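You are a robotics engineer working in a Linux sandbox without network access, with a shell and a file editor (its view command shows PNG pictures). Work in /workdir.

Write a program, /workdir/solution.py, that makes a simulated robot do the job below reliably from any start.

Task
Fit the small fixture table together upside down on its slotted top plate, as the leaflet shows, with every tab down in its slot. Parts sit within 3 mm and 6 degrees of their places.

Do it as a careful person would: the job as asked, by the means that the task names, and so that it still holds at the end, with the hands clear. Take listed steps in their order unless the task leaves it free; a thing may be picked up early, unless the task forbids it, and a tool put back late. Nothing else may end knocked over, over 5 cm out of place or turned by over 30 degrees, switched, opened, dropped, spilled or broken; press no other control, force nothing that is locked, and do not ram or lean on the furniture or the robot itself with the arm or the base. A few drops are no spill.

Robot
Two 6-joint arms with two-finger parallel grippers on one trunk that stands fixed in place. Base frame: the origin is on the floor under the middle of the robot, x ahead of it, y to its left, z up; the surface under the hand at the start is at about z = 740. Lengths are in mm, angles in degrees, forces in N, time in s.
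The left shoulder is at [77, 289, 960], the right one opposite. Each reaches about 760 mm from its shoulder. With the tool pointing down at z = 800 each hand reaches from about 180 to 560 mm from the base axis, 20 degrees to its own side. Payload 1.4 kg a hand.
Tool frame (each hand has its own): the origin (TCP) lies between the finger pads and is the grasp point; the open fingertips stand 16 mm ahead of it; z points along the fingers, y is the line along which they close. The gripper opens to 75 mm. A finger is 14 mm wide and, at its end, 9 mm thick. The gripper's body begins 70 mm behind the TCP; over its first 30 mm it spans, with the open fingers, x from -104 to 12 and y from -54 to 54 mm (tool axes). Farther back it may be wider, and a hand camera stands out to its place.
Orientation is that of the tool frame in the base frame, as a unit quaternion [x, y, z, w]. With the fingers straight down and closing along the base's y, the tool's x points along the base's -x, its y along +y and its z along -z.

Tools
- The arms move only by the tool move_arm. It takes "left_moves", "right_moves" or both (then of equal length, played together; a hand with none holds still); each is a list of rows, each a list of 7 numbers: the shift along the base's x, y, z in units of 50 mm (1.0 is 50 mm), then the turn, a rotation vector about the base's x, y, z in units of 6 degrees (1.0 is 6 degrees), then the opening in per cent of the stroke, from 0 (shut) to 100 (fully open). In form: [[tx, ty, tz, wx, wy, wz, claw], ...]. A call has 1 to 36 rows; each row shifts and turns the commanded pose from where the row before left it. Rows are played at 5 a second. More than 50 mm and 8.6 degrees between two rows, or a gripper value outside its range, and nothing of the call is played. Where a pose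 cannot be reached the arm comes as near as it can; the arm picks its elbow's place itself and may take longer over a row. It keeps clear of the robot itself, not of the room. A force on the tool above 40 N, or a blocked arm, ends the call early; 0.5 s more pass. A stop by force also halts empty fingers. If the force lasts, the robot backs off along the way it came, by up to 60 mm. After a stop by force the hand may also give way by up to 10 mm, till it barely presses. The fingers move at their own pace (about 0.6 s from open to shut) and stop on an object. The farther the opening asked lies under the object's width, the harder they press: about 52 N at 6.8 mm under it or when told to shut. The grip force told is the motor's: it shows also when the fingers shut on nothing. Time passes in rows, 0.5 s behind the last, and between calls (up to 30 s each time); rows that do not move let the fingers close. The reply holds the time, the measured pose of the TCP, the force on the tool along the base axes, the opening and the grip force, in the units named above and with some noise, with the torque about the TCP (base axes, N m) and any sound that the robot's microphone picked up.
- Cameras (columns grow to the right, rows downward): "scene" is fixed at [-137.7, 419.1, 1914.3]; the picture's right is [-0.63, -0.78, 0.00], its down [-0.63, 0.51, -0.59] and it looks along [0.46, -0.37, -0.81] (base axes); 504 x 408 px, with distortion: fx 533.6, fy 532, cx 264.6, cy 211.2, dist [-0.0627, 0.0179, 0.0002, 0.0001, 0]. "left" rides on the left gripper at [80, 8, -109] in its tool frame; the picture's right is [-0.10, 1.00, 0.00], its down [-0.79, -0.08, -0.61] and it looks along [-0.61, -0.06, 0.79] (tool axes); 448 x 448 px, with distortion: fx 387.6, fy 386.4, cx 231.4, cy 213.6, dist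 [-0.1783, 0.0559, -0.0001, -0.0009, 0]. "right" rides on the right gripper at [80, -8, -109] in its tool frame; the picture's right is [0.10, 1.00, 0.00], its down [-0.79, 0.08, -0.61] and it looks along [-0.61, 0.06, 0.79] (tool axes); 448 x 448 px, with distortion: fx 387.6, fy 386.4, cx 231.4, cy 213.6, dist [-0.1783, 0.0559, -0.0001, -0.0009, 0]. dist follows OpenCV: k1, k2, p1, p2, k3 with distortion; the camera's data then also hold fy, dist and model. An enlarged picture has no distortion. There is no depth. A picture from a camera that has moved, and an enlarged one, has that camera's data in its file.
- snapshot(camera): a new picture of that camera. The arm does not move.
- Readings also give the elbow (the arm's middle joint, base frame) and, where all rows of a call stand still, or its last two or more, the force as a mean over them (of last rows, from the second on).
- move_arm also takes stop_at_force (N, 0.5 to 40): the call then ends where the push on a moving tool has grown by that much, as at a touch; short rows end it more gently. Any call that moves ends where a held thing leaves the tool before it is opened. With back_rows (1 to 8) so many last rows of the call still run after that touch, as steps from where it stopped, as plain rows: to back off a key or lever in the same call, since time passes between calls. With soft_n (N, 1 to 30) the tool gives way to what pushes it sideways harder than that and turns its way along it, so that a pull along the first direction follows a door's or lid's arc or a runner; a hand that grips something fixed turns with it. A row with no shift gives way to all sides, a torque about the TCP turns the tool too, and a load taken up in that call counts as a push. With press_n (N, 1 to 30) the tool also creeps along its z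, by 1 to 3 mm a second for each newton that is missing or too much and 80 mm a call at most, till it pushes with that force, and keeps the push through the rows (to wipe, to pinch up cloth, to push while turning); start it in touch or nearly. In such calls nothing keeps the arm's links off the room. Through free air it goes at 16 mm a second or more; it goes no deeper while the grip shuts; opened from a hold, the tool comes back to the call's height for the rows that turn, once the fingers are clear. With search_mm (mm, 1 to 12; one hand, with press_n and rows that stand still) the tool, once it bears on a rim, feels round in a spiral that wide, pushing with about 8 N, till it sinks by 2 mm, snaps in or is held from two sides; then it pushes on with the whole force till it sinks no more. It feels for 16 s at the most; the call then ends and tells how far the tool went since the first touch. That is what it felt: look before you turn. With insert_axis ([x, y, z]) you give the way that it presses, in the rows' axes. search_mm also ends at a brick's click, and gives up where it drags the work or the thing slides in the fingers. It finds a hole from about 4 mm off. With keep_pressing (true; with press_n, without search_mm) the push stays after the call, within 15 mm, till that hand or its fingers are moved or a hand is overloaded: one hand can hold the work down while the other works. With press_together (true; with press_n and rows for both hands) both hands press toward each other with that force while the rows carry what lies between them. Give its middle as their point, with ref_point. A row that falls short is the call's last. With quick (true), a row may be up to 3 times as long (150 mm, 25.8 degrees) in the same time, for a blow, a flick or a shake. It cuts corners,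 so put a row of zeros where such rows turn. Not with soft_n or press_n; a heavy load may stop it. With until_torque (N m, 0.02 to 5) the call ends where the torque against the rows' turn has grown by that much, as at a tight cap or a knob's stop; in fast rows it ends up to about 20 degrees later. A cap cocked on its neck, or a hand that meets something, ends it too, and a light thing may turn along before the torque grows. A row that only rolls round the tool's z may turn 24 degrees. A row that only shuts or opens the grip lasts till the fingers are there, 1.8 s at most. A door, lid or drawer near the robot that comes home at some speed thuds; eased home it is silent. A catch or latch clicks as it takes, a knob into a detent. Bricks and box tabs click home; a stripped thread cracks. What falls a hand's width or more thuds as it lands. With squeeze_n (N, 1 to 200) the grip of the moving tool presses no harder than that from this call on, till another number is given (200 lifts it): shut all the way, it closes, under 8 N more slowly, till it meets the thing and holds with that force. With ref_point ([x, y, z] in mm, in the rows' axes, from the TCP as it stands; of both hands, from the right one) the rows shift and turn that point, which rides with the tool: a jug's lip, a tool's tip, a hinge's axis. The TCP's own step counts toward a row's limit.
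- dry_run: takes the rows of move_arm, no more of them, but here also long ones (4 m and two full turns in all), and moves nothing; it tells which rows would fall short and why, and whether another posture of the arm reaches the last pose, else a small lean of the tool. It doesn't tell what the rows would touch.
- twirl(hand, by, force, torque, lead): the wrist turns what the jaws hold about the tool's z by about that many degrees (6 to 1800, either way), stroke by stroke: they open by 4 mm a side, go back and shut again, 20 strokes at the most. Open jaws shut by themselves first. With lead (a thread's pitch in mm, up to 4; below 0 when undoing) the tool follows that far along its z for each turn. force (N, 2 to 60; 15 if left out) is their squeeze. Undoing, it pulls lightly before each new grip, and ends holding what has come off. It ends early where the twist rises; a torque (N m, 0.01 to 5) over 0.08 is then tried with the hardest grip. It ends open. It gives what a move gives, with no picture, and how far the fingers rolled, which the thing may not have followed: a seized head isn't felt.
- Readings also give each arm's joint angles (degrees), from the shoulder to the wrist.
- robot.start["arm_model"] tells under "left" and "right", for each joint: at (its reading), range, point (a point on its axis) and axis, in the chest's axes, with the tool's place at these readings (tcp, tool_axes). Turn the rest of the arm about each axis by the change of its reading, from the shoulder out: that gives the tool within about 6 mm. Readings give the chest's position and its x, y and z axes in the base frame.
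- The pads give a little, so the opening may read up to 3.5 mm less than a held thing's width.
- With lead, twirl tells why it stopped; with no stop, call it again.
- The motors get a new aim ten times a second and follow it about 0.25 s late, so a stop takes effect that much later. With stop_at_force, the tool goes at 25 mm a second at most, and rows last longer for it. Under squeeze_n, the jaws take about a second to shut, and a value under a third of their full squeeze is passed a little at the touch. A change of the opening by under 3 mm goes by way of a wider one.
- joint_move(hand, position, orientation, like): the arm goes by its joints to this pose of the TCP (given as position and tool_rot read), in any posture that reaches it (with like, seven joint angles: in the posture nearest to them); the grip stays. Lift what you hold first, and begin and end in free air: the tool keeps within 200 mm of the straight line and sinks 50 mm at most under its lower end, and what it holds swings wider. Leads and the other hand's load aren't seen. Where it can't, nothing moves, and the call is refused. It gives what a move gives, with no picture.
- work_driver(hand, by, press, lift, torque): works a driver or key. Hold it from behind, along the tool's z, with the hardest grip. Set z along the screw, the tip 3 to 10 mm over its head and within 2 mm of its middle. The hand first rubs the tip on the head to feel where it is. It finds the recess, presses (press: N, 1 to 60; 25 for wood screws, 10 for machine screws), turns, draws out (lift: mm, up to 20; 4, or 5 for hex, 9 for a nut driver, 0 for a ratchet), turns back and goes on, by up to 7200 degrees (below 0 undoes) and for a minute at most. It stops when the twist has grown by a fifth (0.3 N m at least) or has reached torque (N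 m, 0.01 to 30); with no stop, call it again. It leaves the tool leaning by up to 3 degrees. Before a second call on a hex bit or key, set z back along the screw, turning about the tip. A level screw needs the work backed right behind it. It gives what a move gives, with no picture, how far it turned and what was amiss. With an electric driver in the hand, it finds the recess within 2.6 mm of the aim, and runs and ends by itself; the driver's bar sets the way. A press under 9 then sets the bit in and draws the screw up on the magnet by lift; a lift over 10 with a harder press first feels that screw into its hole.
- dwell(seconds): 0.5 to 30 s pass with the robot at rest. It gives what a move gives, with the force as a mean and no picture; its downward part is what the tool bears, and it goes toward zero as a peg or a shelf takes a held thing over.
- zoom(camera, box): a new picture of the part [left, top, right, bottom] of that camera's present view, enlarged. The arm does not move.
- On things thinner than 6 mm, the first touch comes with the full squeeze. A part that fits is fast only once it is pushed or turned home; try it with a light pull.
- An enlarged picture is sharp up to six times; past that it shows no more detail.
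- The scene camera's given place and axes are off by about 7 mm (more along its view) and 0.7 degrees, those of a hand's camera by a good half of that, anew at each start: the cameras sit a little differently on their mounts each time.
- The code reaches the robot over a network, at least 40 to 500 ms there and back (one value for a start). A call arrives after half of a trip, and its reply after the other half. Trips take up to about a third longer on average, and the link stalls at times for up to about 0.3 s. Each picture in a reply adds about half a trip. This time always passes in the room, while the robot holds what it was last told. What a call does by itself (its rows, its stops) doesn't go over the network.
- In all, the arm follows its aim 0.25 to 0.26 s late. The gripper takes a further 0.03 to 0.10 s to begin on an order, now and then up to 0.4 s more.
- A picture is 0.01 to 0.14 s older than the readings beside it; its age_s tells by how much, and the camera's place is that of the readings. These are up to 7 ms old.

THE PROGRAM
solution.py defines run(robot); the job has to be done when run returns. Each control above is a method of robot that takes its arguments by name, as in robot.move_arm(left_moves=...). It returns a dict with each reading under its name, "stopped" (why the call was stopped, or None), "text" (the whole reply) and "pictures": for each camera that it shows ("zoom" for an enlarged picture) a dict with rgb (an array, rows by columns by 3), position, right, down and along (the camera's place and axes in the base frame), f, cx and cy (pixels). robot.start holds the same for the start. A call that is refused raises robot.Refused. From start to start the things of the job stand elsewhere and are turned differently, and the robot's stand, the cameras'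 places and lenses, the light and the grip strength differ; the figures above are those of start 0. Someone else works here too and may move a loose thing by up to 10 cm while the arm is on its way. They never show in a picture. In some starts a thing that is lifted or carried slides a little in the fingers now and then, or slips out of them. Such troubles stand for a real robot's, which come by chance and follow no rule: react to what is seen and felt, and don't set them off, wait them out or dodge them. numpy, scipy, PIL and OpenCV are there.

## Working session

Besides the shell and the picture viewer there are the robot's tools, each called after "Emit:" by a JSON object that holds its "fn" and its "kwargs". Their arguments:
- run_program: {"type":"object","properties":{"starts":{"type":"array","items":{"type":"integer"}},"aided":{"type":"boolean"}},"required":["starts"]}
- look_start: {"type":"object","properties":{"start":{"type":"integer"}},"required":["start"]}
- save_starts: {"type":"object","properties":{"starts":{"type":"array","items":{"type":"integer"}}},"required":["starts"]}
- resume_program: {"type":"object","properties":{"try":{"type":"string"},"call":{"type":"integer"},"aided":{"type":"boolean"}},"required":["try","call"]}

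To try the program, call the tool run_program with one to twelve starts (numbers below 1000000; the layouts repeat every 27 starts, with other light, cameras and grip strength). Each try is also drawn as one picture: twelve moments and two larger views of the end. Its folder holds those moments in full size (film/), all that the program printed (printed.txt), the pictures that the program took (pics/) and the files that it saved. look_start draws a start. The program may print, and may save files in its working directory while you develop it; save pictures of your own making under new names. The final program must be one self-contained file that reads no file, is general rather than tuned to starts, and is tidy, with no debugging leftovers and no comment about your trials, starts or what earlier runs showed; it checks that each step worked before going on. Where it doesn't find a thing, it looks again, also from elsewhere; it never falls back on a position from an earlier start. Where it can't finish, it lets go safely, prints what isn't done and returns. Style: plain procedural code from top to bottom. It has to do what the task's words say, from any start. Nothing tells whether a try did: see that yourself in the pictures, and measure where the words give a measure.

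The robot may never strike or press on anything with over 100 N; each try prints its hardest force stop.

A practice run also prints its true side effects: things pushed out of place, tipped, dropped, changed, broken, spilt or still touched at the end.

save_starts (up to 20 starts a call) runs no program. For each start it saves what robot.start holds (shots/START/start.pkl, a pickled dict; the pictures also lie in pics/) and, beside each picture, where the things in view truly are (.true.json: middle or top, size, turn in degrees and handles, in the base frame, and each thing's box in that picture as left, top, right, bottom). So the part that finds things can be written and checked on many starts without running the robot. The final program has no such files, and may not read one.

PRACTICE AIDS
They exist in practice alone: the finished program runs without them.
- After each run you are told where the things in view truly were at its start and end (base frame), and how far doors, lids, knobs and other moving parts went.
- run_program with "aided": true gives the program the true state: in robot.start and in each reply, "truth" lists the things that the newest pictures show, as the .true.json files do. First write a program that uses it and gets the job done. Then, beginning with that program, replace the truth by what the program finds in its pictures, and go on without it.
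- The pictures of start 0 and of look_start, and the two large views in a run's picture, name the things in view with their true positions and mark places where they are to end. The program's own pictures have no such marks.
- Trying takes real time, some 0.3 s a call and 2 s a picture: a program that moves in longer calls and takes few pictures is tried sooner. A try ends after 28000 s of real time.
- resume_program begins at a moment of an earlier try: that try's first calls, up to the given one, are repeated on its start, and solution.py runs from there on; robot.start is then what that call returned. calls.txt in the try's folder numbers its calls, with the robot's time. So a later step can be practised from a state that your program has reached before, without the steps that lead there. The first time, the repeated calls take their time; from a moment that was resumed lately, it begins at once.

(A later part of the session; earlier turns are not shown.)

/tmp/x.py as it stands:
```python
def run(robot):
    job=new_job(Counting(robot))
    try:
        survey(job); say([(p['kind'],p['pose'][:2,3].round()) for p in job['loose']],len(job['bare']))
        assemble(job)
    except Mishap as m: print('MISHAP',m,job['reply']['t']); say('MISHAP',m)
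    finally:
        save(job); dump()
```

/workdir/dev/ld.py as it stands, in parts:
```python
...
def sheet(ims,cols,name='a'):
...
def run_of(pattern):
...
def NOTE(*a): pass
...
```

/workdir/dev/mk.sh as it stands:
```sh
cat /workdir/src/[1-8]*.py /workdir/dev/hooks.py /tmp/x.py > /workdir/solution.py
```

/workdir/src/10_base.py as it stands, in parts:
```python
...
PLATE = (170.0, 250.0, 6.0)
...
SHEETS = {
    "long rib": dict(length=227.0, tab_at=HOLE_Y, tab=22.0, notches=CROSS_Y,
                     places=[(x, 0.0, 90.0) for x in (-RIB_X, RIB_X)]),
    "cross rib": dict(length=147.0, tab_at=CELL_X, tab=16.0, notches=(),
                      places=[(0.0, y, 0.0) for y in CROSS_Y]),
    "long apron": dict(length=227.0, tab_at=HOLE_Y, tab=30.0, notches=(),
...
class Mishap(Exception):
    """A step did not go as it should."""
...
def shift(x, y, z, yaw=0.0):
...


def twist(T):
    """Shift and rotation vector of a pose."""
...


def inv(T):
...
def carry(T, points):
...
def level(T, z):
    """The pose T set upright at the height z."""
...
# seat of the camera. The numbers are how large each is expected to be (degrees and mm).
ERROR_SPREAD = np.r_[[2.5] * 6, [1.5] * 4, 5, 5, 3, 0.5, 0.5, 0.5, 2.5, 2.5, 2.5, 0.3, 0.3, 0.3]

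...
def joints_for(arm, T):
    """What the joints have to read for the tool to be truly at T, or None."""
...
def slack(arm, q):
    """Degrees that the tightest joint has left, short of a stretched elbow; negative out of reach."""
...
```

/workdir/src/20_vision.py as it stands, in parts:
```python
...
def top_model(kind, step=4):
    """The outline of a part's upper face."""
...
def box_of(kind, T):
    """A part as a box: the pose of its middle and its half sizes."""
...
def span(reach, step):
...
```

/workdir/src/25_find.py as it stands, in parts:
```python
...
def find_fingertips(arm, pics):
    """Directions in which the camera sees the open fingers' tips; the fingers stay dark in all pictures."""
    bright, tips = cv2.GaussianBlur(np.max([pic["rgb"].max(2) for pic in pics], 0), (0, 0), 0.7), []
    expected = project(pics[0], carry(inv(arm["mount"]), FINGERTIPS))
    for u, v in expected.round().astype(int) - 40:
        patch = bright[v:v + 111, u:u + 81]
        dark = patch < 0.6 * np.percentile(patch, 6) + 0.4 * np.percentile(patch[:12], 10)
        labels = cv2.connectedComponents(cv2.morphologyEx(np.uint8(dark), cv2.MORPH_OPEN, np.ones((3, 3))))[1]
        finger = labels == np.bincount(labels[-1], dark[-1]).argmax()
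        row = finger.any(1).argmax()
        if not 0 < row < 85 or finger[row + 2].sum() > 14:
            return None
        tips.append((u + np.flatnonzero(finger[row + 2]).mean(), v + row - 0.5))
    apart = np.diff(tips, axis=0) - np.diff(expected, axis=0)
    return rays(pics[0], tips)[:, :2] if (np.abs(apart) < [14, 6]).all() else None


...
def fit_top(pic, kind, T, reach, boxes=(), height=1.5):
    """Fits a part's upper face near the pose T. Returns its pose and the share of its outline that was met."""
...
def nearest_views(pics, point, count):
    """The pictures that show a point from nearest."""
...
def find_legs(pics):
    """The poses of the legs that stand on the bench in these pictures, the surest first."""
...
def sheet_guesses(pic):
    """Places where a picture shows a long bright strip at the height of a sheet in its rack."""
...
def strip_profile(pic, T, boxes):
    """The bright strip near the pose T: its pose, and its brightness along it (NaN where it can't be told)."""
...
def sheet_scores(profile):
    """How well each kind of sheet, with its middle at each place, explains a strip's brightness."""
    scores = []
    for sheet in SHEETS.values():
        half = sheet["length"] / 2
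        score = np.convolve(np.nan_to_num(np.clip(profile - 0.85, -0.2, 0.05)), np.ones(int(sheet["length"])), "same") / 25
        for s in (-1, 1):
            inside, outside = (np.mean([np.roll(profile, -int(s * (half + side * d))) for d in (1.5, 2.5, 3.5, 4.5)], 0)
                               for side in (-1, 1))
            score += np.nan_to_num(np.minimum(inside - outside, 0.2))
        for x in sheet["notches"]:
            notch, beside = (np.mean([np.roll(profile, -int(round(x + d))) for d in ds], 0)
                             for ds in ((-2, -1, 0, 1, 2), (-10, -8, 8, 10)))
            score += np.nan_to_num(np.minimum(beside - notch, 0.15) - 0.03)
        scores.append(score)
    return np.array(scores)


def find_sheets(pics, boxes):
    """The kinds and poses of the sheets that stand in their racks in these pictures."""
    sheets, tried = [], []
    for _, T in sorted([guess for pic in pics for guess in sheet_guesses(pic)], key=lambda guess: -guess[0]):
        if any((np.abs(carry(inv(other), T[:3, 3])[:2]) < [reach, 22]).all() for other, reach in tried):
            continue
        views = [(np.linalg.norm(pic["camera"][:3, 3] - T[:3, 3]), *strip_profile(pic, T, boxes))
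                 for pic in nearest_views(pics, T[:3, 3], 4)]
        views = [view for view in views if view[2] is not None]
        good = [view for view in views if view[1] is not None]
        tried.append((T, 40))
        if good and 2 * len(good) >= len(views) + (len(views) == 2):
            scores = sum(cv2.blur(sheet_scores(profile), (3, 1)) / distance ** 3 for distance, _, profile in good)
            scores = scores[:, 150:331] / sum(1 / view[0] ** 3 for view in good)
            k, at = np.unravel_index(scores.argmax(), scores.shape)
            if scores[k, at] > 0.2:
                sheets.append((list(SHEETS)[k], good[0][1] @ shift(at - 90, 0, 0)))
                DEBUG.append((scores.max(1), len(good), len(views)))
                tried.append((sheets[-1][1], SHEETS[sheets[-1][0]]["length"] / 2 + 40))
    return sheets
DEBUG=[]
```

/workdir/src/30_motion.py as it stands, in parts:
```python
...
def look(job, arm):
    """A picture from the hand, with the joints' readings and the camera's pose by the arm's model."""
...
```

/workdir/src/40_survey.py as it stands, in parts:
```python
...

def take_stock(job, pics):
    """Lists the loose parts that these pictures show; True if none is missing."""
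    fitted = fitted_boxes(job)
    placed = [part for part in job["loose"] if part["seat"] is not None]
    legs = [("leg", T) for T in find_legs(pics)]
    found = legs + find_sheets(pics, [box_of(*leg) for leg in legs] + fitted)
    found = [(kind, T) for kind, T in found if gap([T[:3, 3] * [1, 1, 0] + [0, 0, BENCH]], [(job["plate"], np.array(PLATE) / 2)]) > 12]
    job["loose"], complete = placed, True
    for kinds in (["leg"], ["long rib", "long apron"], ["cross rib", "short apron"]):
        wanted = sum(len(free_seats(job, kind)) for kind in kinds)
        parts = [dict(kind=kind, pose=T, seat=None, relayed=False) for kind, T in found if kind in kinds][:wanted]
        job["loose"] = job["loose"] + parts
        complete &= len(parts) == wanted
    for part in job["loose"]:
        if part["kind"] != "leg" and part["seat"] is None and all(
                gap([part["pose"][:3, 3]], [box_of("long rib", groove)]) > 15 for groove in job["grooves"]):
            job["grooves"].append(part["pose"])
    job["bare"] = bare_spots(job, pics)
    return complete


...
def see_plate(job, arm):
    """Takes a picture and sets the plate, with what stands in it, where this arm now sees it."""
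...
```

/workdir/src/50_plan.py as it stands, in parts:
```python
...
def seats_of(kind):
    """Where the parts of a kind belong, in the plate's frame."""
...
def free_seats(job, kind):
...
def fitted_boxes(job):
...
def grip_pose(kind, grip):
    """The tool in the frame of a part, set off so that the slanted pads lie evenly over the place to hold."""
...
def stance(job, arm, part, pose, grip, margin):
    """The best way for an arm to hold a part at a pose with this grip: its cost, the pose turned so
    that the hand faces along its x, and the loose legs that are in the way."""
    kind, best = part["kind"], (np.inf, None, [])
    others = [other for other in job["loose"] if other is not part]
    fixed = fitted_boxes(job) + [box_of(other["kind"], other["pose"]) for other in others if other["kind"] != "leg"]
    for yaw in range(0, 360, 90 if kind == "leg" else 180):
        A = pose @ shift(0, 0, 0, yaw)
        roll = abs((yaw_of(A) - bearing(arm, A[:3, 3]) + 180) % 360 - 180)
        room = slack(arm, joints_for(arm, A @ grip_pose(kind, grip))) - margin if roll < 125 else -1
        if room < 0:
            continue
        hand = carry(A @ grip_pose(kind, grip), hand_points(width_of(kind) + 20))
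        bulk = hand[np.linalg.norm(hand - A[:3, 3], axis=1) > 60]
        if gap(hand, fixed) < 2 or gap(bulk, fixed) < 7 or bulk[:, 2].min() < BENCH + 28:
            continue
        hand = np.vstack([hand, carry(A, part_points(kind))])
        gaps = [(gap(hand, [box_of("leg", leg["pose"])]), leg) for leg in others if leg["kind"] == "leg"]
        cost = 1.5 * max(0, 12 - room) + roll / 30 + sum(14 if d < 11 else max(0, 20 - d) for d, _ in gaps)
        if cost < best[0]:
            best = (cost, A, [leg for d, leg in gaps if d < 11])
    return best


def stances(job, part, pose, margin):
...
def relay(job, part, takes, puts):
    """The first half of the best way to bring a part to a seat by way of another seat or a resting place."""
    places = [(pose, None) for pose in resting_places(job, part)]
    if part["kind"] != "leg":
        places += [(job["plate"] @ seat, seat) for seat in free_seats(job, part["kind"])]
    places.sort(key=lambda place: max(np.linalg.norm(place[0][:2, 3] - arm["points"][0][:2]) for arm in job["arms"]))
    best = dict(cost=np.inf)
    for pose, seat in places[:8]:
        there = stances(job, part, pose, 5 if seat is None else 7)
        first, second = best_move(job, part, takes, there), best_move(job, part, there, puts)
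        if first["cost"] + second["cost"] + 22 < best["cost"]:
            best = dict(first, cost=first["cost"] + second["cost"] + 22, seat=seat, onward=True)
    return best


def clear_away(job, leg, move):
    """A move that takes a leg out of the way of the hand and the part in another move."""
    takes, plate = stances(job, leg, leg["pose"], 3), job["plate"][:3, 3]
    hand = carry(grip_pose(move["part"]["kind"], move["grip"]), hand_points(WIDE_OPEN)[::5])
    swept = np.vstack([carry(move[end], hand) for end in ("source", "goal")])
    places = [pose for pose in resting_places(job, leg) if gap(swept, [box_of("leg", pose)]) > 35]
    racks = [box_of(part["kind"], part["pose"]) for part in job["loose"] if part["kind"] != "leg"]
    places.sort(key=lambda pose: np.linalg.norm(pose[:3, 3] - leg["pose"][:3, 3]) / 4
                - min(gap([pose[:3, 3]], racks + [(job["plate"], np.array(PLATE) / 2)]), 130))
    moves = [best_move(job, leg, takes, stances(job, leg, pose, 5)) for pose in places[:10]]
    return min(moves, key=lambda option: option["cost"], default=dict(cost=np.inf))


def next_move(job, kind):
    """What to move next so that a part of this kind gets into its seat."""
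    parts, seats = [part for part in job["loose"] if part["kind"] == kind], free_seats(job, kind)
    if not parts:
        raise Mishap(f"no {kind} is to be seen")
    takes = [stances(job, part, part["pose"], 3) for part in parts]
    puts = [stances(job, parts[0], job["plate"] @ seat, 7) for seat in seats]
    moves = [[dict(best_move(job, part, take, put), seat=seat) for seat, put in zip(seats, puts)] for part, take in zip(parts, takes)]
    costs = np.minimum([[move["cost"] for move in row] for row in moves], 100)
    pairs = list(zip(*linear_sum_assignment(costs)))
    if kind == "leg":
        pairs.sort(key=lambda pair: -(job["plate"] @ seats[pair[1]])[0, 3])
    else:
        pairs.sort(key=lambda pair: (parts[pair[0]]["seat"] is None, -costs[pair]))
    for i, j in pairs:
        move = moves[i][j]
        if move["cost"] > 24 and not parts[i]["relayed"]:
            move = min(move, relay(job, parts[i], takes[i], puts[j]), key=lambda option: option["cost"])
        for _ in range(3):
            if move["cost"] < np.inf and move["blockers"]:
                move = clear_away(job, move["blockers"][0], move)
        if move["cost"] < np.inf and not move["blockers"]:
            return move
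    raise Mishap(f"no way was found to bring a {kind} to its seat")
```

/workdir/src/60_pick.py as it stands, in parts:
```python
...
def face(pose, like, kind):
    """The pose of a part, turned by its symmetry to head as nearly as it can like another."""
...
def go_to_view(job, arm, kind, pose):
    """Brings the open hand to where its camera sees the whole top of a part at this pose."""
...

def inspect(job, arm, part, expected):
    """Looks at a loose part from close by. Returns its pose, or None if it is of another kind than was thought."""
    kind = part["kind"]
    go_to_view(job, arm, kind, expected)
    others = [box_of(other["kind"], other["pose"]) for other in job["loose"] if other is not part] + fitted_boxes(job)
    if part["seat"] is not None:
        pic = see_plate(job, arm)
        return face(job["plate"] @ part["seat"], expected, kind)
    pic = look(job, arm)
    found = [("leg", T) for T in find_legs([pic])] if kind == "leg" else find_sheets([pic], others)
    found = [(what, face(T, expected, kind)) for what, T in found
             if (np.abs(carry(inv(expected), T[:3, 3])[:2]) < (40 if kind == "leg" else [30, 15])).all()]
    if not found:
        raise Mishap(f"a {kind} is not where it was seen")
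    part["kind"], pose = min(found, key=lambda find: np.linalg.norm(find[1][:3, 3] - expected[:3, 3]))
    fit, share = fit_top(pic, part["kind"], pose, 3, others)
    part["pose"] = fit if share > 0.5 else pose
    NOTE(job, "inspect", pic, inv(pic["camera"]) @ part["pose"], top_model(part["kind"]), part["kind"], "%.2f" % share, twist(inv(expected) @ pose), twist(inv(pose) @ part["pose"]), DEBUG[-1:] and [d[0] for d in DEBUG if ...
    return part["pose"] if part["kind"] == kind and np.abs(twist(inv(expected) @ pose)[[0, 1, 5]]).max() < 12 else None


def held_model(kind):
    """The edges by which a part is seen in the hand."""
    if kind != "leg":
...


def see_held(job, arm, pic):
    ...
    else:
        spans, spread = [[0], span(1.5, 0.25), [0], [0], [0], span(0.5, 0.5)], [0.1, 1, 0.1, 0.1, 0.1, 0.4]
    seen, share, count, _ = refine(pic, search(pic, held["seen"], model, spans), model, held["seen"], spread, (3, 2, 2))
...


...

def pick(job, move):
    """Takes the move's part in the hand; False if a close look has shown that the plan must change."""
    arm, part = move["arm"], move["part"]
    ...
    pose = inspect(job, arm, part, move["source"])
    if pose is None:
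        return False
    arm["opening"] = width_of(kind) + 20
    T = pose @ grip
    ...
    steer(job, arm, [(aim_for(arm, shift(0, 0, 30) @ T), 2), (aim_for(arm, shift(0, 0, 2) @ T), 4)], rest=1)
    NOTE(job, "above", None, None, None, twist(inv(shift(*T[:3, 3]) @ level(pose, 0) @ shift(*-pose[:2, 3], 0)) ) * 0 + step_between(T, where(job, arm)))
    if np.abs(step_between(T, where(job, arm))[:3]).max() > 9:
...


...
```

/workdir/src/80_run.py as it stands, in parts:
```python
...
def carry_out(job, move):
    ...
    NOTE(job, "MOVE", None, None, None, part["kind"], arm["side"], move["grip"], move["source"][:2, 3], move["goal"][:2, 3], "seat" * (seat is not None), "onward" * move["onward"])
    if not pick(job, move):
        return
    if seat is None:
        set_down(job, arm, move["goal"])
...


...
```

```bash
cd /workdir && python - <<'E'
s=open('src/25_find.py').read()
s=s.replace("(np.abs(apart) < [14, 6])","(np.abs(apart) < [28, 7])")
a=s.index('def find_sheets')
s=s[:a]+'''def find_sheets(pics, boxes):
    """The sheets that stand in their racks in these pictures: for each, its score and pose as each kind."""
    sheets, tried = [], []
    for _, T in sorted([guess for pic in pics for guess in sheet_guesses(pic)], key=lambda guess: -guess[0]):
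        if any((np.abs(carry(inv(other), T[:3, 3])[:2]) < [reach, 22]).all() for other, reach in tried):
            continue
        views = [(np.linalg.norm(pic["camera"][:3, 3] - T[:3, 3]), *strip_profile(pic, T, boxes))
                 for pic in nearest_views(pics, T[:3, 3], 4)]
        views = [view for view in views if view[2] is not None]
        good = [view for view in views if view[1] is not None]
        tried.append((T, 40))
        if good and 2 * len(good) >= len(views) + (len(views) == 2):
            scores = sum(sheet_scores(profile) / distance ** 3 for distance, _, profile in good)
            scores = scores[:, 150:331] / sum(1 / view[0] ** 3 for view in good)
            if scores.max() > 0.2:
                sheets.append({kind: (row.max(), good[0][1] @ shift(row.argmax() - 90, 0, 0)) for kind, row in zip(SHEETS, scores)})
                kind = list(SHEETS)[scores.max(1).argmax()]
                tried.append((sheets[-1][kind][1], SHEETS[kind]["length"] / 2 + 40))
    return sheets


def sort_sheets(sheets, kinds):
    """Gives these kinds to the sheets that suit them best. Returns the kinds and poses of those that were found."""
    scores = np.array([[sheet[kind][0] for kind in kinds] for sheet in sheets]).reshape(len(sheets), len(kinds))
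    return [(kinds[j], sheets[i][kinds[j]][1]) for i, j in zip(*linear_sum_assignment(-scores))
            if scores[i, j] > max(0.2, max(score for score, _ in sheets[i].values()) - 0.15)]


def place_sheet(pic, kind, expected, boxes):
    """The pose of a sheet that is expected in its rack, or None if the picture doesn't show it there."""
    T, profile = strip_profile(pic, expected, boxes)
    if T is None:
        return None
    scores = dict(zip(SHEETS, sheet_scores(profile)[:, 222:259]))
    if scores[kind].max() < max(0.2, np.max(list(scores.values())) - 0.15):
        return None
    return T @ shift(scores[kind].argmax() - 18, 0, 0)
'''
s=s.replace("    return np.array(scores)\n","    return cv2.blur(np.array(scores), (3, 1))\n")
open('src/25_find.py','w').write(s)
s=open('src/10_base.py').read()
s=s.replace("2.5, 2.5, 2.5, 0.3, 0.3, 0.3]","2.5, 2.5, 5.5, 0.3, 0.3, 0.3]")
open('src/10_base.py','w').write(s)
s=open('src/40_survey.py').read()
a=s.index("    fitted = fitted_boxes(job)\n    placed"); b=s.index("    for part in job[\"loose\"]:\n        if part[\"kind\"] != \"leg\" and part[\"seat\"] is None")
s=s[:a]+'''    legs = [T for T in find_legs(pics) if off_plate(job, T)]
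    sheets = find_sheets(pics, [box_of("leg", T) for T in legs] + fitted_boxes(job))
    sheets = [sheet for sheet in sheets if off_plate(job, sheet["cross rib"][1])]
    kinds = [kind for kind in SHEETS for _ in free_seats(job, kind)]
    found = [("leg", T) for T in legs[:len(free_seats(job, "leg"))]] + sort_sheets(sheets, kinds)
    complete = len(found) == len(kinds) + len(free_seats(job, "leg"))
    job["loose"] = [part for part in job["loose"] if part["seat"] is not None]
    job["loose"] += [dict(kind=kind, pose=T, seat=None, relayed=False) for kind, T in found]
'''+s[b:]
s=s.replace('''def take_stock(job, pics):''','''def off_plate(job, T):
    return (np.abs(carry(inv(job["plate"]), T[:3, 3])[:2]) > np.array(PLATE[:2]) / 2 + 12).any()


def take_stock(job, pics):''')
open('src/40_survey.py','w').write(s)
s=open('src/60_pick.py').read()
a=s.index("def inspect"); b=s.index("def held_model")
s=s[:a]+'''def inspect(job, arm, part, expected):
    """Looks at a loose part from close by, and returns its pose."""
    kind = part["kind"]
    go_to_view(job, arm, kind, expected)
    if part["seat"] is not None:
        see_plate(job, arm)
        return face(job["plate"] @ part["seat"], expected, kind)
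    pic = look(job, arm)
    others = [box_of(other["kind"], other["pose"]) for other in job["loose"] if other is not part] + fitted_boxes(job)
    if kind == "leg":
        pose = next((face(T, expected, kind) for T in find_legs([pic]) if np.linalg.norm(T[:3, 3] - expected[:3, 3]) < 15), None)
    else:
        pose = place_sheet(pic, kind, expected, others)
    if pose is None:
        raise Mishap(f"a {kind} is not where it was seen")
    fit, share = fit_top(pic, kind, pose, 3, others)
    part["pose"] = fit if share > 0.5 else pose
    NOTE(job, "inspect", pic, inv(pic["camera"]) @ part["pose"], top_model(part["kind"]), part["kind"], "%.2f" % share, twist(inv(expected) @ pose), twist(inv(pose) @ part["pose"]))
    return part["pose"]


'''+s[b:]
s=s.replace('''    """Takes the move's part in the hand; False if a close look has shown that the plan must change."""''','''    """Takes the move's part in the hand."""''')
s=s.replace('''    if pose is None:
        return False
    arm["opening"] = width''','''    arm["opening"] = width''')
s=s.replace('''if other is not part]
    return True
''','''if other is not part]
''')
s=s.replace("twist(inv(shift(*T[:3, 3]) @ level(pose, 0) @ shift(*-pose[:2, 3], 0)) ) * 0 + ","")
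s=s.replace("[[0], span(1.5, 0.25), [0], [0], [0], span(0.5, 0.5)]","[[0], span(2.5, 0.25), [0], [0], [0], span(1, 0.5)]")
open('src/60_pick.py','w').write(s)
s=open('src/80_run.py').read()
s=s.replace('''    if not pick(job, move):
        return
''','''    pick(job, move)
''')
open('src/80_run.py','w').write(s)
E
cat > /tmp/v.py <<'E'
exec(open('/workdir/dev/ld.py').read())
job,L=run_of('025_start16'); arm=job['arms'][0]
print(arm['range'])
goal=face(job['plate']@seats_of('long apron')[1],shift(0,0,0,-90),'long apron'); print(goal[:3,3])
for tilt in (20,28,35):
  for h in (0,20,55):
    for y in (0,6):
        q=joints_for(arm,shift(y,0,h)@goal@grip_pose('long apron',(tilt,0))); print(tilt,h,y,q, slack(arm,q))
E
python /tmp/v.py
```

```text
[[-148.  173.]
 [ -88.  118.]
 [   2.  175.]
 [ -88.   88.]
 [   2.  178.]
 [-118.  118.]]
[507.99  -0.92 781.44]
20 0 0 [ 30.82  70.56  38.52  60.5   72.74 -57.3 ] 16.521234721758397
20 0 6 [ 30.48  73.56  32.49  63.61  72.68 -57.66] 10.491504118139126
20 20 0 [ 30.8   69.81  35.46  64.31  72.74 -57.32] 13.456682313981048
20 20 6 [ 30.46  73.37  28.32  67.97  72.68 -57.68] 6.320983990003153
20 55 0 [ 30.76  70.97  25.19  73.44  72.73 -57.36] 3.1886982012980383
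20 55 6 None -99.0
28 0 0 [ 29.05  64.93  50.83  49.84  65.6  -57.52] 28.833699435916408
28 0 6 [ 28.71  66.9   46.91  51.94  65.52 -57.88] 24.905234750170663
28 20 0 [ 29.03  63.55  48.9   53.15  65.59 -57.54] 26.90212979885039
28 20 6 [ 28.7   65.64  44.77  55.32  65.52 -57.9 ] 22.772404446745952
28 55 0 [ 28.99  62.11  43.69  59.81  65.59 -57.58] 21.687455727722202
28 55 6 [ 28.66  64.61  38.82  62.32  65.51 -57.93] 16.815294299842
35 0 0 [ 27.11  61.35  59.61  41.4   59.14 -57.67] 37.61168339543271
35 0 6 [ 26.79  62.96  56.39  43.17  59.05 -58.03] 34.39085454126183
35 20 0 [ 27.09  59.66  58.17  44.53  59.14 -57.69] 36.17473214090752
35 20 6 [ 26.77  61.34  54.87  46.32  59.05 -58.05] 32.86584349469008
35 55 0 [ 27.06  57.42  54.33  50.62  59.12 -57.73] 32.32501385683403
35 55 6 [ 26.74  59.28  50.74  52.51  59.03 -58.08] 28.740261122141355
```

```bash
cd /workdir && python - <<'E'
s=open('src/50_plan.py').read()
s=s.replace("room = slack(arm, joints_for(arm, A @ grip_pose(kind, grip))) - margin if roll < 125 else -1","room = slack(arm, joints_for(arm, shift(0, 0, 50) @ A @ grip_pose(kind, grip))) - margin if roll < 125 else -1")
s=s.replace('stances(job, part, pose, 5 if seat is None else 7)','stances(job, part, pose, 2 if seat is None else 5)')
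s=s.replace('stances(job, leg, leg["pose"], 3)','stances(job, leg, leg["pose"], 0)').replace('stances(job, leg, pose, 5)','stances(job, leg, pose, 2)')
s=s.replace('stances(job, part, part["pose"], 3)','stances(job, part, part["pose"], 0)').replace('job["plate"] @ seat, 7)','job["plate"] @ seat, 5)')
open('src/50_plan.py','w').write(s)
E
cat dev/plan_test.py; sh dev/mk.sh; (timeout 570 python dev/plan_test.py 0 9 22 26 1 14 2>&1 | cut -c1-420 > /tmp/p1.txt &  timeout 570 python dev/plan_test.py 7 18 23 8 13 5 2>&1 | cut -c1-420 > /tmp/p2.txt; wait); cat /tmp/p1.txt /tmp/p2.txt
```

```text
exec(open('/workdir/dev/ld.py').read())
LAY=pickle.load(open('/workdir/dev/layouts.pkl','rb'))
def leaflet(n):
    for f in glob.glob(f'/workdir/shots/{n}/pics/*.true.json'):
        for t in json.load(open(f))['things']:
            if t['name']=='leaflet' and abs(t['centre'][1]-LAY[n]['P'][1])<250: return t
def leaf_boxes(t):
    T=shift(t['centre'][0],t['centre'][1],740,t['yaw']+90)
    return [(T@shift(0,0,z+11),np.array([96.5*(1-z/265),210,11])) for z in range(0,265,22)]
def make(n):
    s=start_of(n); px,py=LAY[n]['P']
    tr=[('long rib',15,201),('long rib',15,247),('long apron',15,293),('long apron',15,339)]+[('cross rib',55,-185-40*i) for i in range(4)]+[('short apron',55,-345),('short apron',55,-385)]
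    loose=[dict(kind=k,pose=shift(px+x,py+y,787)) for k,x,y in tr]+[dict(kind='leg',pose=shift(x,y,830,w)) for x,y,w in LAY[n]['legs']]
    for k in range(4-len(LAY[n]['legs'])): loose.append(dict(kind='leg',pose=shift(px-120+50*k,py-450-60*k,830,20)))
    for p in loose: p.update(seat=None,relayed=False)
    bare=np.array([(x,y) for x in range(int(px)-160,int(px)+150,25) for y in range(-520,500,25)],float)
    return dict(arms=[make_arm(s,h) for h in HANDS],plate=shift(px,py,746),loose=loose,fitted=[],tall=[],grooves=[p['pose'] for p in loose[:10]],bare=bare)
if __name__=='__main__':
  for n in map(int,sys.argv[1:]):
    job=make(n); lf=leaflet(n); out=[]; t0=time.time(); worst=99
    try:
      for kind in list(SHEETS)+['leg']:
        k=0
        while any(p['kind']==kind for p in job['loose']):
            m=next_move(job,kind); p=m['part']; k+=1
            if k>12: raise Mishap('loop')
            if lf: worst=min([worst]+[gap(carry(m[e]@grip_pose(p['kind'],m['grip']),hand_points(50)),leaf_boxes(lf)) for e in('source','goal')])
            tag=m['arm']['side'][0].upper()+str(m['grip'][0])+'o'*(m['grip'][1]>0)+'(%d)'%m['cost']
            if m['seat'] is None or m['onward']: p.update(pose=m['goal'],seat=m['seat'],relayed=p['relayed'] or m['onward']); out.append('*%s%s>%d,%d'%(p['kind'][:1],tag,*m['goal'][:2,3]))
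            else: job['loose']=[o for o in job['loose'] if o is not p]; job['fitted'].append((kind,m['seat'])); out.append(tag)
        out.append('|')
    except Mishap as e: out.append('FAIL '+str(e))
    print(n,LAY[n]['P'],' '.join(out),'leaf %d'%worst,'%ds'%(time.time()-t0),flush=True)
0 (489.0, 10.0) L35(6) L20(2) | R35(6) R12(3) R12(3) R20(2) | L42o(28) L20(1) | R42(19) R12(3) | R20(1) L28(3) R28(4) R20(1) | leaf 99 41s
9 (489.0, 60.0) L20(2) L20(2) | *cR20(25)>489,33 L20(1) *lR20(1)>329,-395 R35(6) R12(3) R20(1) | L35o(17) L20(2) | *sR12(43)>489,-56 *lR20(1)>379,-195 L28(4) R20(1) | R28(4) L35(6) R42(17) R20(2) | leaf 99 78s
22 (489.0, 110.0) L20(2) L20(2) | R48(28) L42(17) R35(6) R20(5) | L35(7) L20(2) | *sR12(31)>489,-6 L12(5) R12(3) | R42(17) L28(2) R20(2) L20(1) | leaf 99 47s
26 (489.0, 110.0) L20(2) L20(2) | *lR20(1)>329,-295 R48(28) *lL20(1)>329,230 *cR20(28)>489,31 L12(3) R35(6) R20(1) | L35(7) L20(2) | *sR12(34)>489,-6 L12(4) R12(3) | L20(0) R35(5) L20(1) R20(1) | leaf 99 83s
1 (439.0, 160.0) L20(2) L20(2) | *lR20(0)>379,-345 *lL20(1)>279,-170 *lR20(1)>279,155 *lL20(1)>279,280 L20(7) R35(6) L28(4) R20(2) | L20(3) L20(2) | *sR20(27)>439,43 L12(3) R20(1) | L20(0) R35(6) L20(1) R20(2) | leaf 99 108s
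14 (439.0, -40.0) L20(3) L20(1) | R12(3) R12(3) R20(1) R20(1) | L35(6) L20(1) | R20(2) R20(1) | L20(1) R20(1) R20(2) R48(28) | leaf 99 48s
7 (489.0, 10.0) L35(6) L20(2) | R20(6) R35(6) R12(3) R12(3) | L42o(28) L20(1) | *lR20(0)>329,-345 R42(19) R12(3) | R20(1) *lR20(31)>329,55 L20(2) R35(6) R20(1) | leaf 99 72s
18 (489.0, 10.0) L20(6) L35(6) | *lL20(1)>329,205 R35(5) R20(2) R20(1) R20(1) | L42o(28) L20(1) | R42(19) R12(3) | L20(1) R20(2) R20(1) R28(4) | leaf 99 61s
23 (489.0, 10.0) L35(6) L20(2) | R35(13) R12(3) R12(3) R20(2) | L42o(28) L20(1) | R42(19) R12(3) | R20(2) L28(3) L20(2) R20(1) | leaf 99 46s
8 (439.0, 160.0) L20(2) L20(2) | *lL20(1)>279,-120 *lR20(1)>279,-270 R35(6) L28(4) R20(2) L20(1) | L20(3) L20(2) | *sR12(27)>494,-25 R20(1) L20(1) | R35(6) L20(1) L42(17) R20(1) | leaf 99 79s
13 (439.0, 160.0) L20(2) L20(2) | *lL20(1)>279,-195 *lL20(1)>279,230 *lL20(0)>304,330 L20(8) R20(7) R35(6) L28(4) | L20(3) L20(2) | *sR12(28)>439,43 L20(2) R12(4) | L20(0) L20(1) R20(1) L20(1) | leaf 99 94s
5 (389.0, 110.0) L20(2) L20(1) | R28(4) R20(2) R20(2) L20(2) | L20(2) L20(2) | *sR20(25)>444,-75 L20(1) R20(1) | R20(2) L20(1) L20(1) R20(2) | leaf 99 47s
```

Emit:
{"fn": "run_program", "kwargs": {"starts": [4,2,16,0]}}

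```text
start 4: the program ran to its end; ended at 326 s after 109 calls; force stops 0; side effects: ft cross2 is still touched; picture: runs/026_start4/film.png
truly, at the start (base frame, mm): long rib middle [454.0, 307.0, 767.0], turned 0.0 degrees; long rib middle [454.0, 261.0, 767.0], turned 0.0 degrees; cross rib middle [494.0, -125.0, 767.0], turned 0.0 degrees; cross rib middle [494.0, -165.0, 767.0], turned 0.0 degrees; cross rib middle [494.0, -205.0, 767.0], turned 0.0 degrees; cross rib middle [494.0, -245.0, 767.0], turned 0.0 degrees; long apron middle [454.0, 399.0, 767.0], turned 0.0 degrees; long apron middle [454.0, 353.0, 767.0], turned 0.0 degrees; short apron middle [494.0, -285.0, 767.0], turned 0.0 degrees; short apron middle [494.0, -325.0, 767.0], turned 0.0 degrees; square leg middle [336.0, -451.0, 785.0], turned 77.0 degrees; square leg middle [522.0, -424.0, 785.0], turned -1.0 degrees; square leg middle [292.0, -125.0, 785.0], turned -166.0 degrees; drive roll middle [359.0, -575.0, 746.0], turned -90.0 degrees; pressure arm middle [446.0, -600.0, 754.0], turned -86.0 degrees; slotted top plate middle [439.0, 60.0, 743.0], turned -90.0 degrees
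truly, at the end (base frame, mm): long rib middle [400.0, 60.0, 761.0], turned -90.0 degrees; long rib middle [478.0, 60.0, 761.0], turned -90.0 degrees; cross rib middle [494.0, -125.0, 767.0], turned 0.0 degrees; cross rib middle [494.0, -165.0, 767.0], turned 0.0 degrees; cross rib middle [436.0, 141.0, 812.0], turned 1.0 degrees; cross rib middle [494.0, -245.0, 767.0], turned 0.0 degrees; long apron middle [454.0, 399.0, 767.0], turned 0.0 degrees; long apron middle [454.0, 353.0, 767.0], turned 0.0 degrees; short apron middle [494.0, -285.0, 767.0], turned 0.0 degrees; short apron middle [494.0, -325.0, 767.0], turned 0.0 degrees; square leg middle [336.0, -451.0, 785.0], turned 77.0 degrees; square leg middle [522.0, -424.0, 785.0], turned -1.0 degrees; square leg middle [292.0, -62.0, 785.0], turned 145.0 degrees; square leg middle [292.0, -125.0, 785.0], turned -166.0 degrees; slotted top plate middle [439.0, 60.0, 743.0], turned -90.0 degrees; leaflet middle [774.0, 80.0, 873.0], turned -96.0 degrees
MISHAP the plate is not where it was 325.6

start 2: the program ran to its end; ended at 541 s after 238 calls; force stops 0; side effects: ft end0 is still touched; picture: runs/026_start2/film.png
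truly, at the start (base frame, mm): long rib middle [404.0, 307.0, 767.0], turned 0.0 degrees; long rib middle [404.0, 261.0, 767.0], turned 0.0 degrees; cross rib middle [444.0, -125.0, 767.0], turned 0.0 degrees; cross rib middle [444.0, -165.0, 767.0], turned 0.0 degrees; cross rib middle [444.0, -205.0, 767.0], turned 0.0 degrees; cross rib middle [444.0, -245.0, 767.0], turned 0.0 degrees; long apron middle [404.0, 399.0, 767.0], turned 0.0 degrees; long apron middle [404.0, 353.0, 767.0], turned 0.0 degrees; short apron middle [444.0, -285.0, 767.0], turned 0.0 degrees; short apron middle [444.0, -325.0, 767.0], turned 0.0 degrees; square leg middle [350.0, -408.0, 785.0], turned -42.0 degrees; square leg middle [296.0, -135.0, 785.0], turned -79.0 degrees; square leg middle [243.0, -203.0, 785.0], turned -157.0 degrees; square leg middle [320.0, -349.0, 785.0], turned 165.0 degrees; drive roll middle [309.0, -575.0, 746.0], turned -90.0 degrees; pressure arm middle [396.0, -600.0, 754.0], turned -86.0 degrees
truly, at the end (base frame, mm): long rib middle [428.0, 60.0, 761.0], turned -90.0 degrees; long rib middle [350.0, 60.0, 761.0], turned -90.0 degrees; cross rib middle [389.0, 86.0, 761.0], turned 0.0 degrees; cross rib middle [389.0, 34.0, 761.0], turned 0.0 degrees; cross rib middle [389.0, -19.0, 761.0], turned 0.0 degrees; cross rib middle [389.0, 139.0, 761.0], turned 0.0 degrees; long apron middle [465.0, 60.0, 761.0], turned -90.0 degrees; long apron middle [313.0, 60.0, 761.0], turned -90.0 degrees; short apron middle [388.0, 178.0, 809.0], turned 0.0 degrees; short apron middle [444.0, -325.0, 767.0], turned 0.0 degrees; square leg middle [350.0, -408.0, 785.0], turned -42.0 degrees; square leg middle [296.0, -135.0, 785.0], turned -79.0 degrees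; square leg middle [243.0, -203.0, 785.0], turned -157.0 degrees; square leg middle [320.0, -349.0, 785.0], turned 165.0 degrees; slotted top plate middle [389.0, 60.0, 743.0], turned -90.0 degrees; leaflet middle [655.0, -21.0, 873.0], turned -91.0 degrees
MISHAP a pose is out of the right arm's reach 540.6

start 16: the program ran to its end; ended at 919 s after 412 calls; force stops 0; side effects: none; picture: runs/026_start16/film.png
truly, at the start (base frame, mm): long rib middle [454.0, 257.0, 767.0], turned 0.0 degrees; long rib middle [454.0, 211.0, 767.0], turned 0.0 degrees; cross rib middle [494.0, -175.0, 767.0], turned 0.0 degrees; cross rib middle [494.0, -215.0, 767.0], turned 0.0 degrees; cross rib middle [494.0, -255.0, 767.0], turned 0.0 degrees; cross rib middle [494.0, -295.0, 767.0], turned 0.0 degrees; long apron middle [454.0, 349.0, 767.0], turned 0.0 degrees; long apron middle [454.0, 303.0, 767.0], turned 0.0 degrees; short apron middle [494.0, -335.0, 767.0], turned 0.0 degrees; short apron middle [494.0, -375.0, 767.0], turned 0.0 degrees; square leg middle [368.0, -382.0, 785.0], turned -107.0 degrees; square leg middle [314.0, -37.0, 785.0], turned 169.0 degrees; square leg middle [293.0, -114.0, 785.0], turned 15.0 degrees; square leg middle [290.0, -313.0, 785.0], turned 125.0 degrees; drive roll middle [359.0, -625.0, 746.0], turned -90.0 degrees; pressure arm middle [446.0, -650.0, 754.0], turned -86.0 degrees
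truly, at the end (base frame, mm): long rib middle [478.0, 10.0, 761.0], turned -90.0 degrees; long rib middle [401.0, 10.0, 761.0], turned -90.0 degrees; cross rib middle [439.0, -69.0, 761.0], turned 0.0 degrees; cross rib middle [439.0, 36.0, 761.0], turned 0.0 degrees; cross rib middle [439.0, 88.0, 761.0], turned 0.0 degrees; cross rib middle [439.0, -16.0, 761.0], turned 0.0 degrees; long apron middle [515.0, 10.0, 761.0], turned -90.0 degrees; long apron middle [363.0, 10.0, 761.0], turned -90.0 degrees; short apron middle [439.0, -106.0, 761.0], turned 0.0 degrees; short apron middle [439.0, 126.0, 761.0], turned 0.0 degrees; square leg middle [496.0, -88.0, 791.0], turned -90.0 degrees; square leg middle [382.0, 108.0, 791.0], turned 180.0 degrees; square leg middle [497.0, 107.0, 791.0], turned 90.0 degrees; square leg middle [381.0, -88.0, 791.0], turned 90.0 degrees; slotted top plate middle [439.0, 10.0, 743.0], turned -90.0 degrees; leaflet middle [722.0, -62.0, 873.0], turned -84.0 degrees

start 0: the program ran to its end; ended at 369 s after 141 calls; force stops 0; side effects: ft cross1 is still touched; picture: runs/026_start0/film.png
truly, at the start (base frame, mm): long rib middle [504.0, 257.0, 767.0], turned 0.0 degrees; long rib middle [504.0, 211.0, 767.0], turned 0.0 degrees; cross rib middle [544.0, -175.0, 767.0], turned 0.0 degrees; cross rib middle [544.0, -215.0, 767.0], turned 0.0 degrees; cross rib middle [544.0, -255.0, 767.0], turned 0.0 degrees; cross rib middle [544.0, -295.0, 767.0], turned 0.0 degrees; long apron middle [504.0, 349.0, 767.0], turned 0.0 degrees; long apron middle [504.0, 303.0, 767.0], turned 0.0 degrees; short apron middle [544.0, -335.0, 767.0], turned 0.0 degrees; short apron middle [544.0, -375.0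, 767.0], turned 0.0 degrees; square leg middle [456.0, -459.0, 785.0], turned -9.0 degrees; square leg middle [593.0, -492.0, 785.0], turned 80.0 degrees; square leg middle [372.0, -153.0, 785.0], turned 42.0 degrees; square leg middle [423.0, -282.0, 785.0], turned -150.0 degrees; drive roll middle [409.0, -625.0, 746.0], turned -90.0 degrees; drive roll middle [409.0, -705.0, 746.0], turned -90.0 degrees
truly, at the end (base frame, mm): long rib middle [450.0, 10.0, 761.0], turned -90.0 degrees; long rib middle [528.0, 10.0, 761.0], turned -90.0 degrees; cross rib middle [544.0, -175.0, 767.0], turned 0.0 degrees; cross rib middle [487.0, 91.0, 811.0], turned 0.0 degrees; cross rib middle [544.0, -255.0, 767.0], turned 0.0 degrees; cross rib middle [544.0, -295.0, 767.0], turned 0.0 degrees; long apron middle [504.0, 349.0, 767.0], turned 0.0 degrees; long apron middle [504.0, 303.0, 767.0], turned 0.0 degrees; short apron middle [544.0, -335.0, 767.0], turned 0.0 degrees; short apron middle [544.0, -375.0, 767.0], turned 0.0 degrees; square leg middle [456.0, -459.0, 785.0], turned -9.0 degrees; square leg middle [593.0, -492.0, 785.0], turned 80.0 degrees; square leg middle [372.0, -153.0, 785.0], turned 42.0 degrees; square leg middle [423.0, -282.0, 785.0], turned -150.0 degrees; slotted top plate middle [489.0, 10.0, 743.0], turned -90.0 degrees; leaflet middle [821.0, 28.0, 873.0], turned -84.0 degrees
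MISHAP the plate is not where it was 368.2
```

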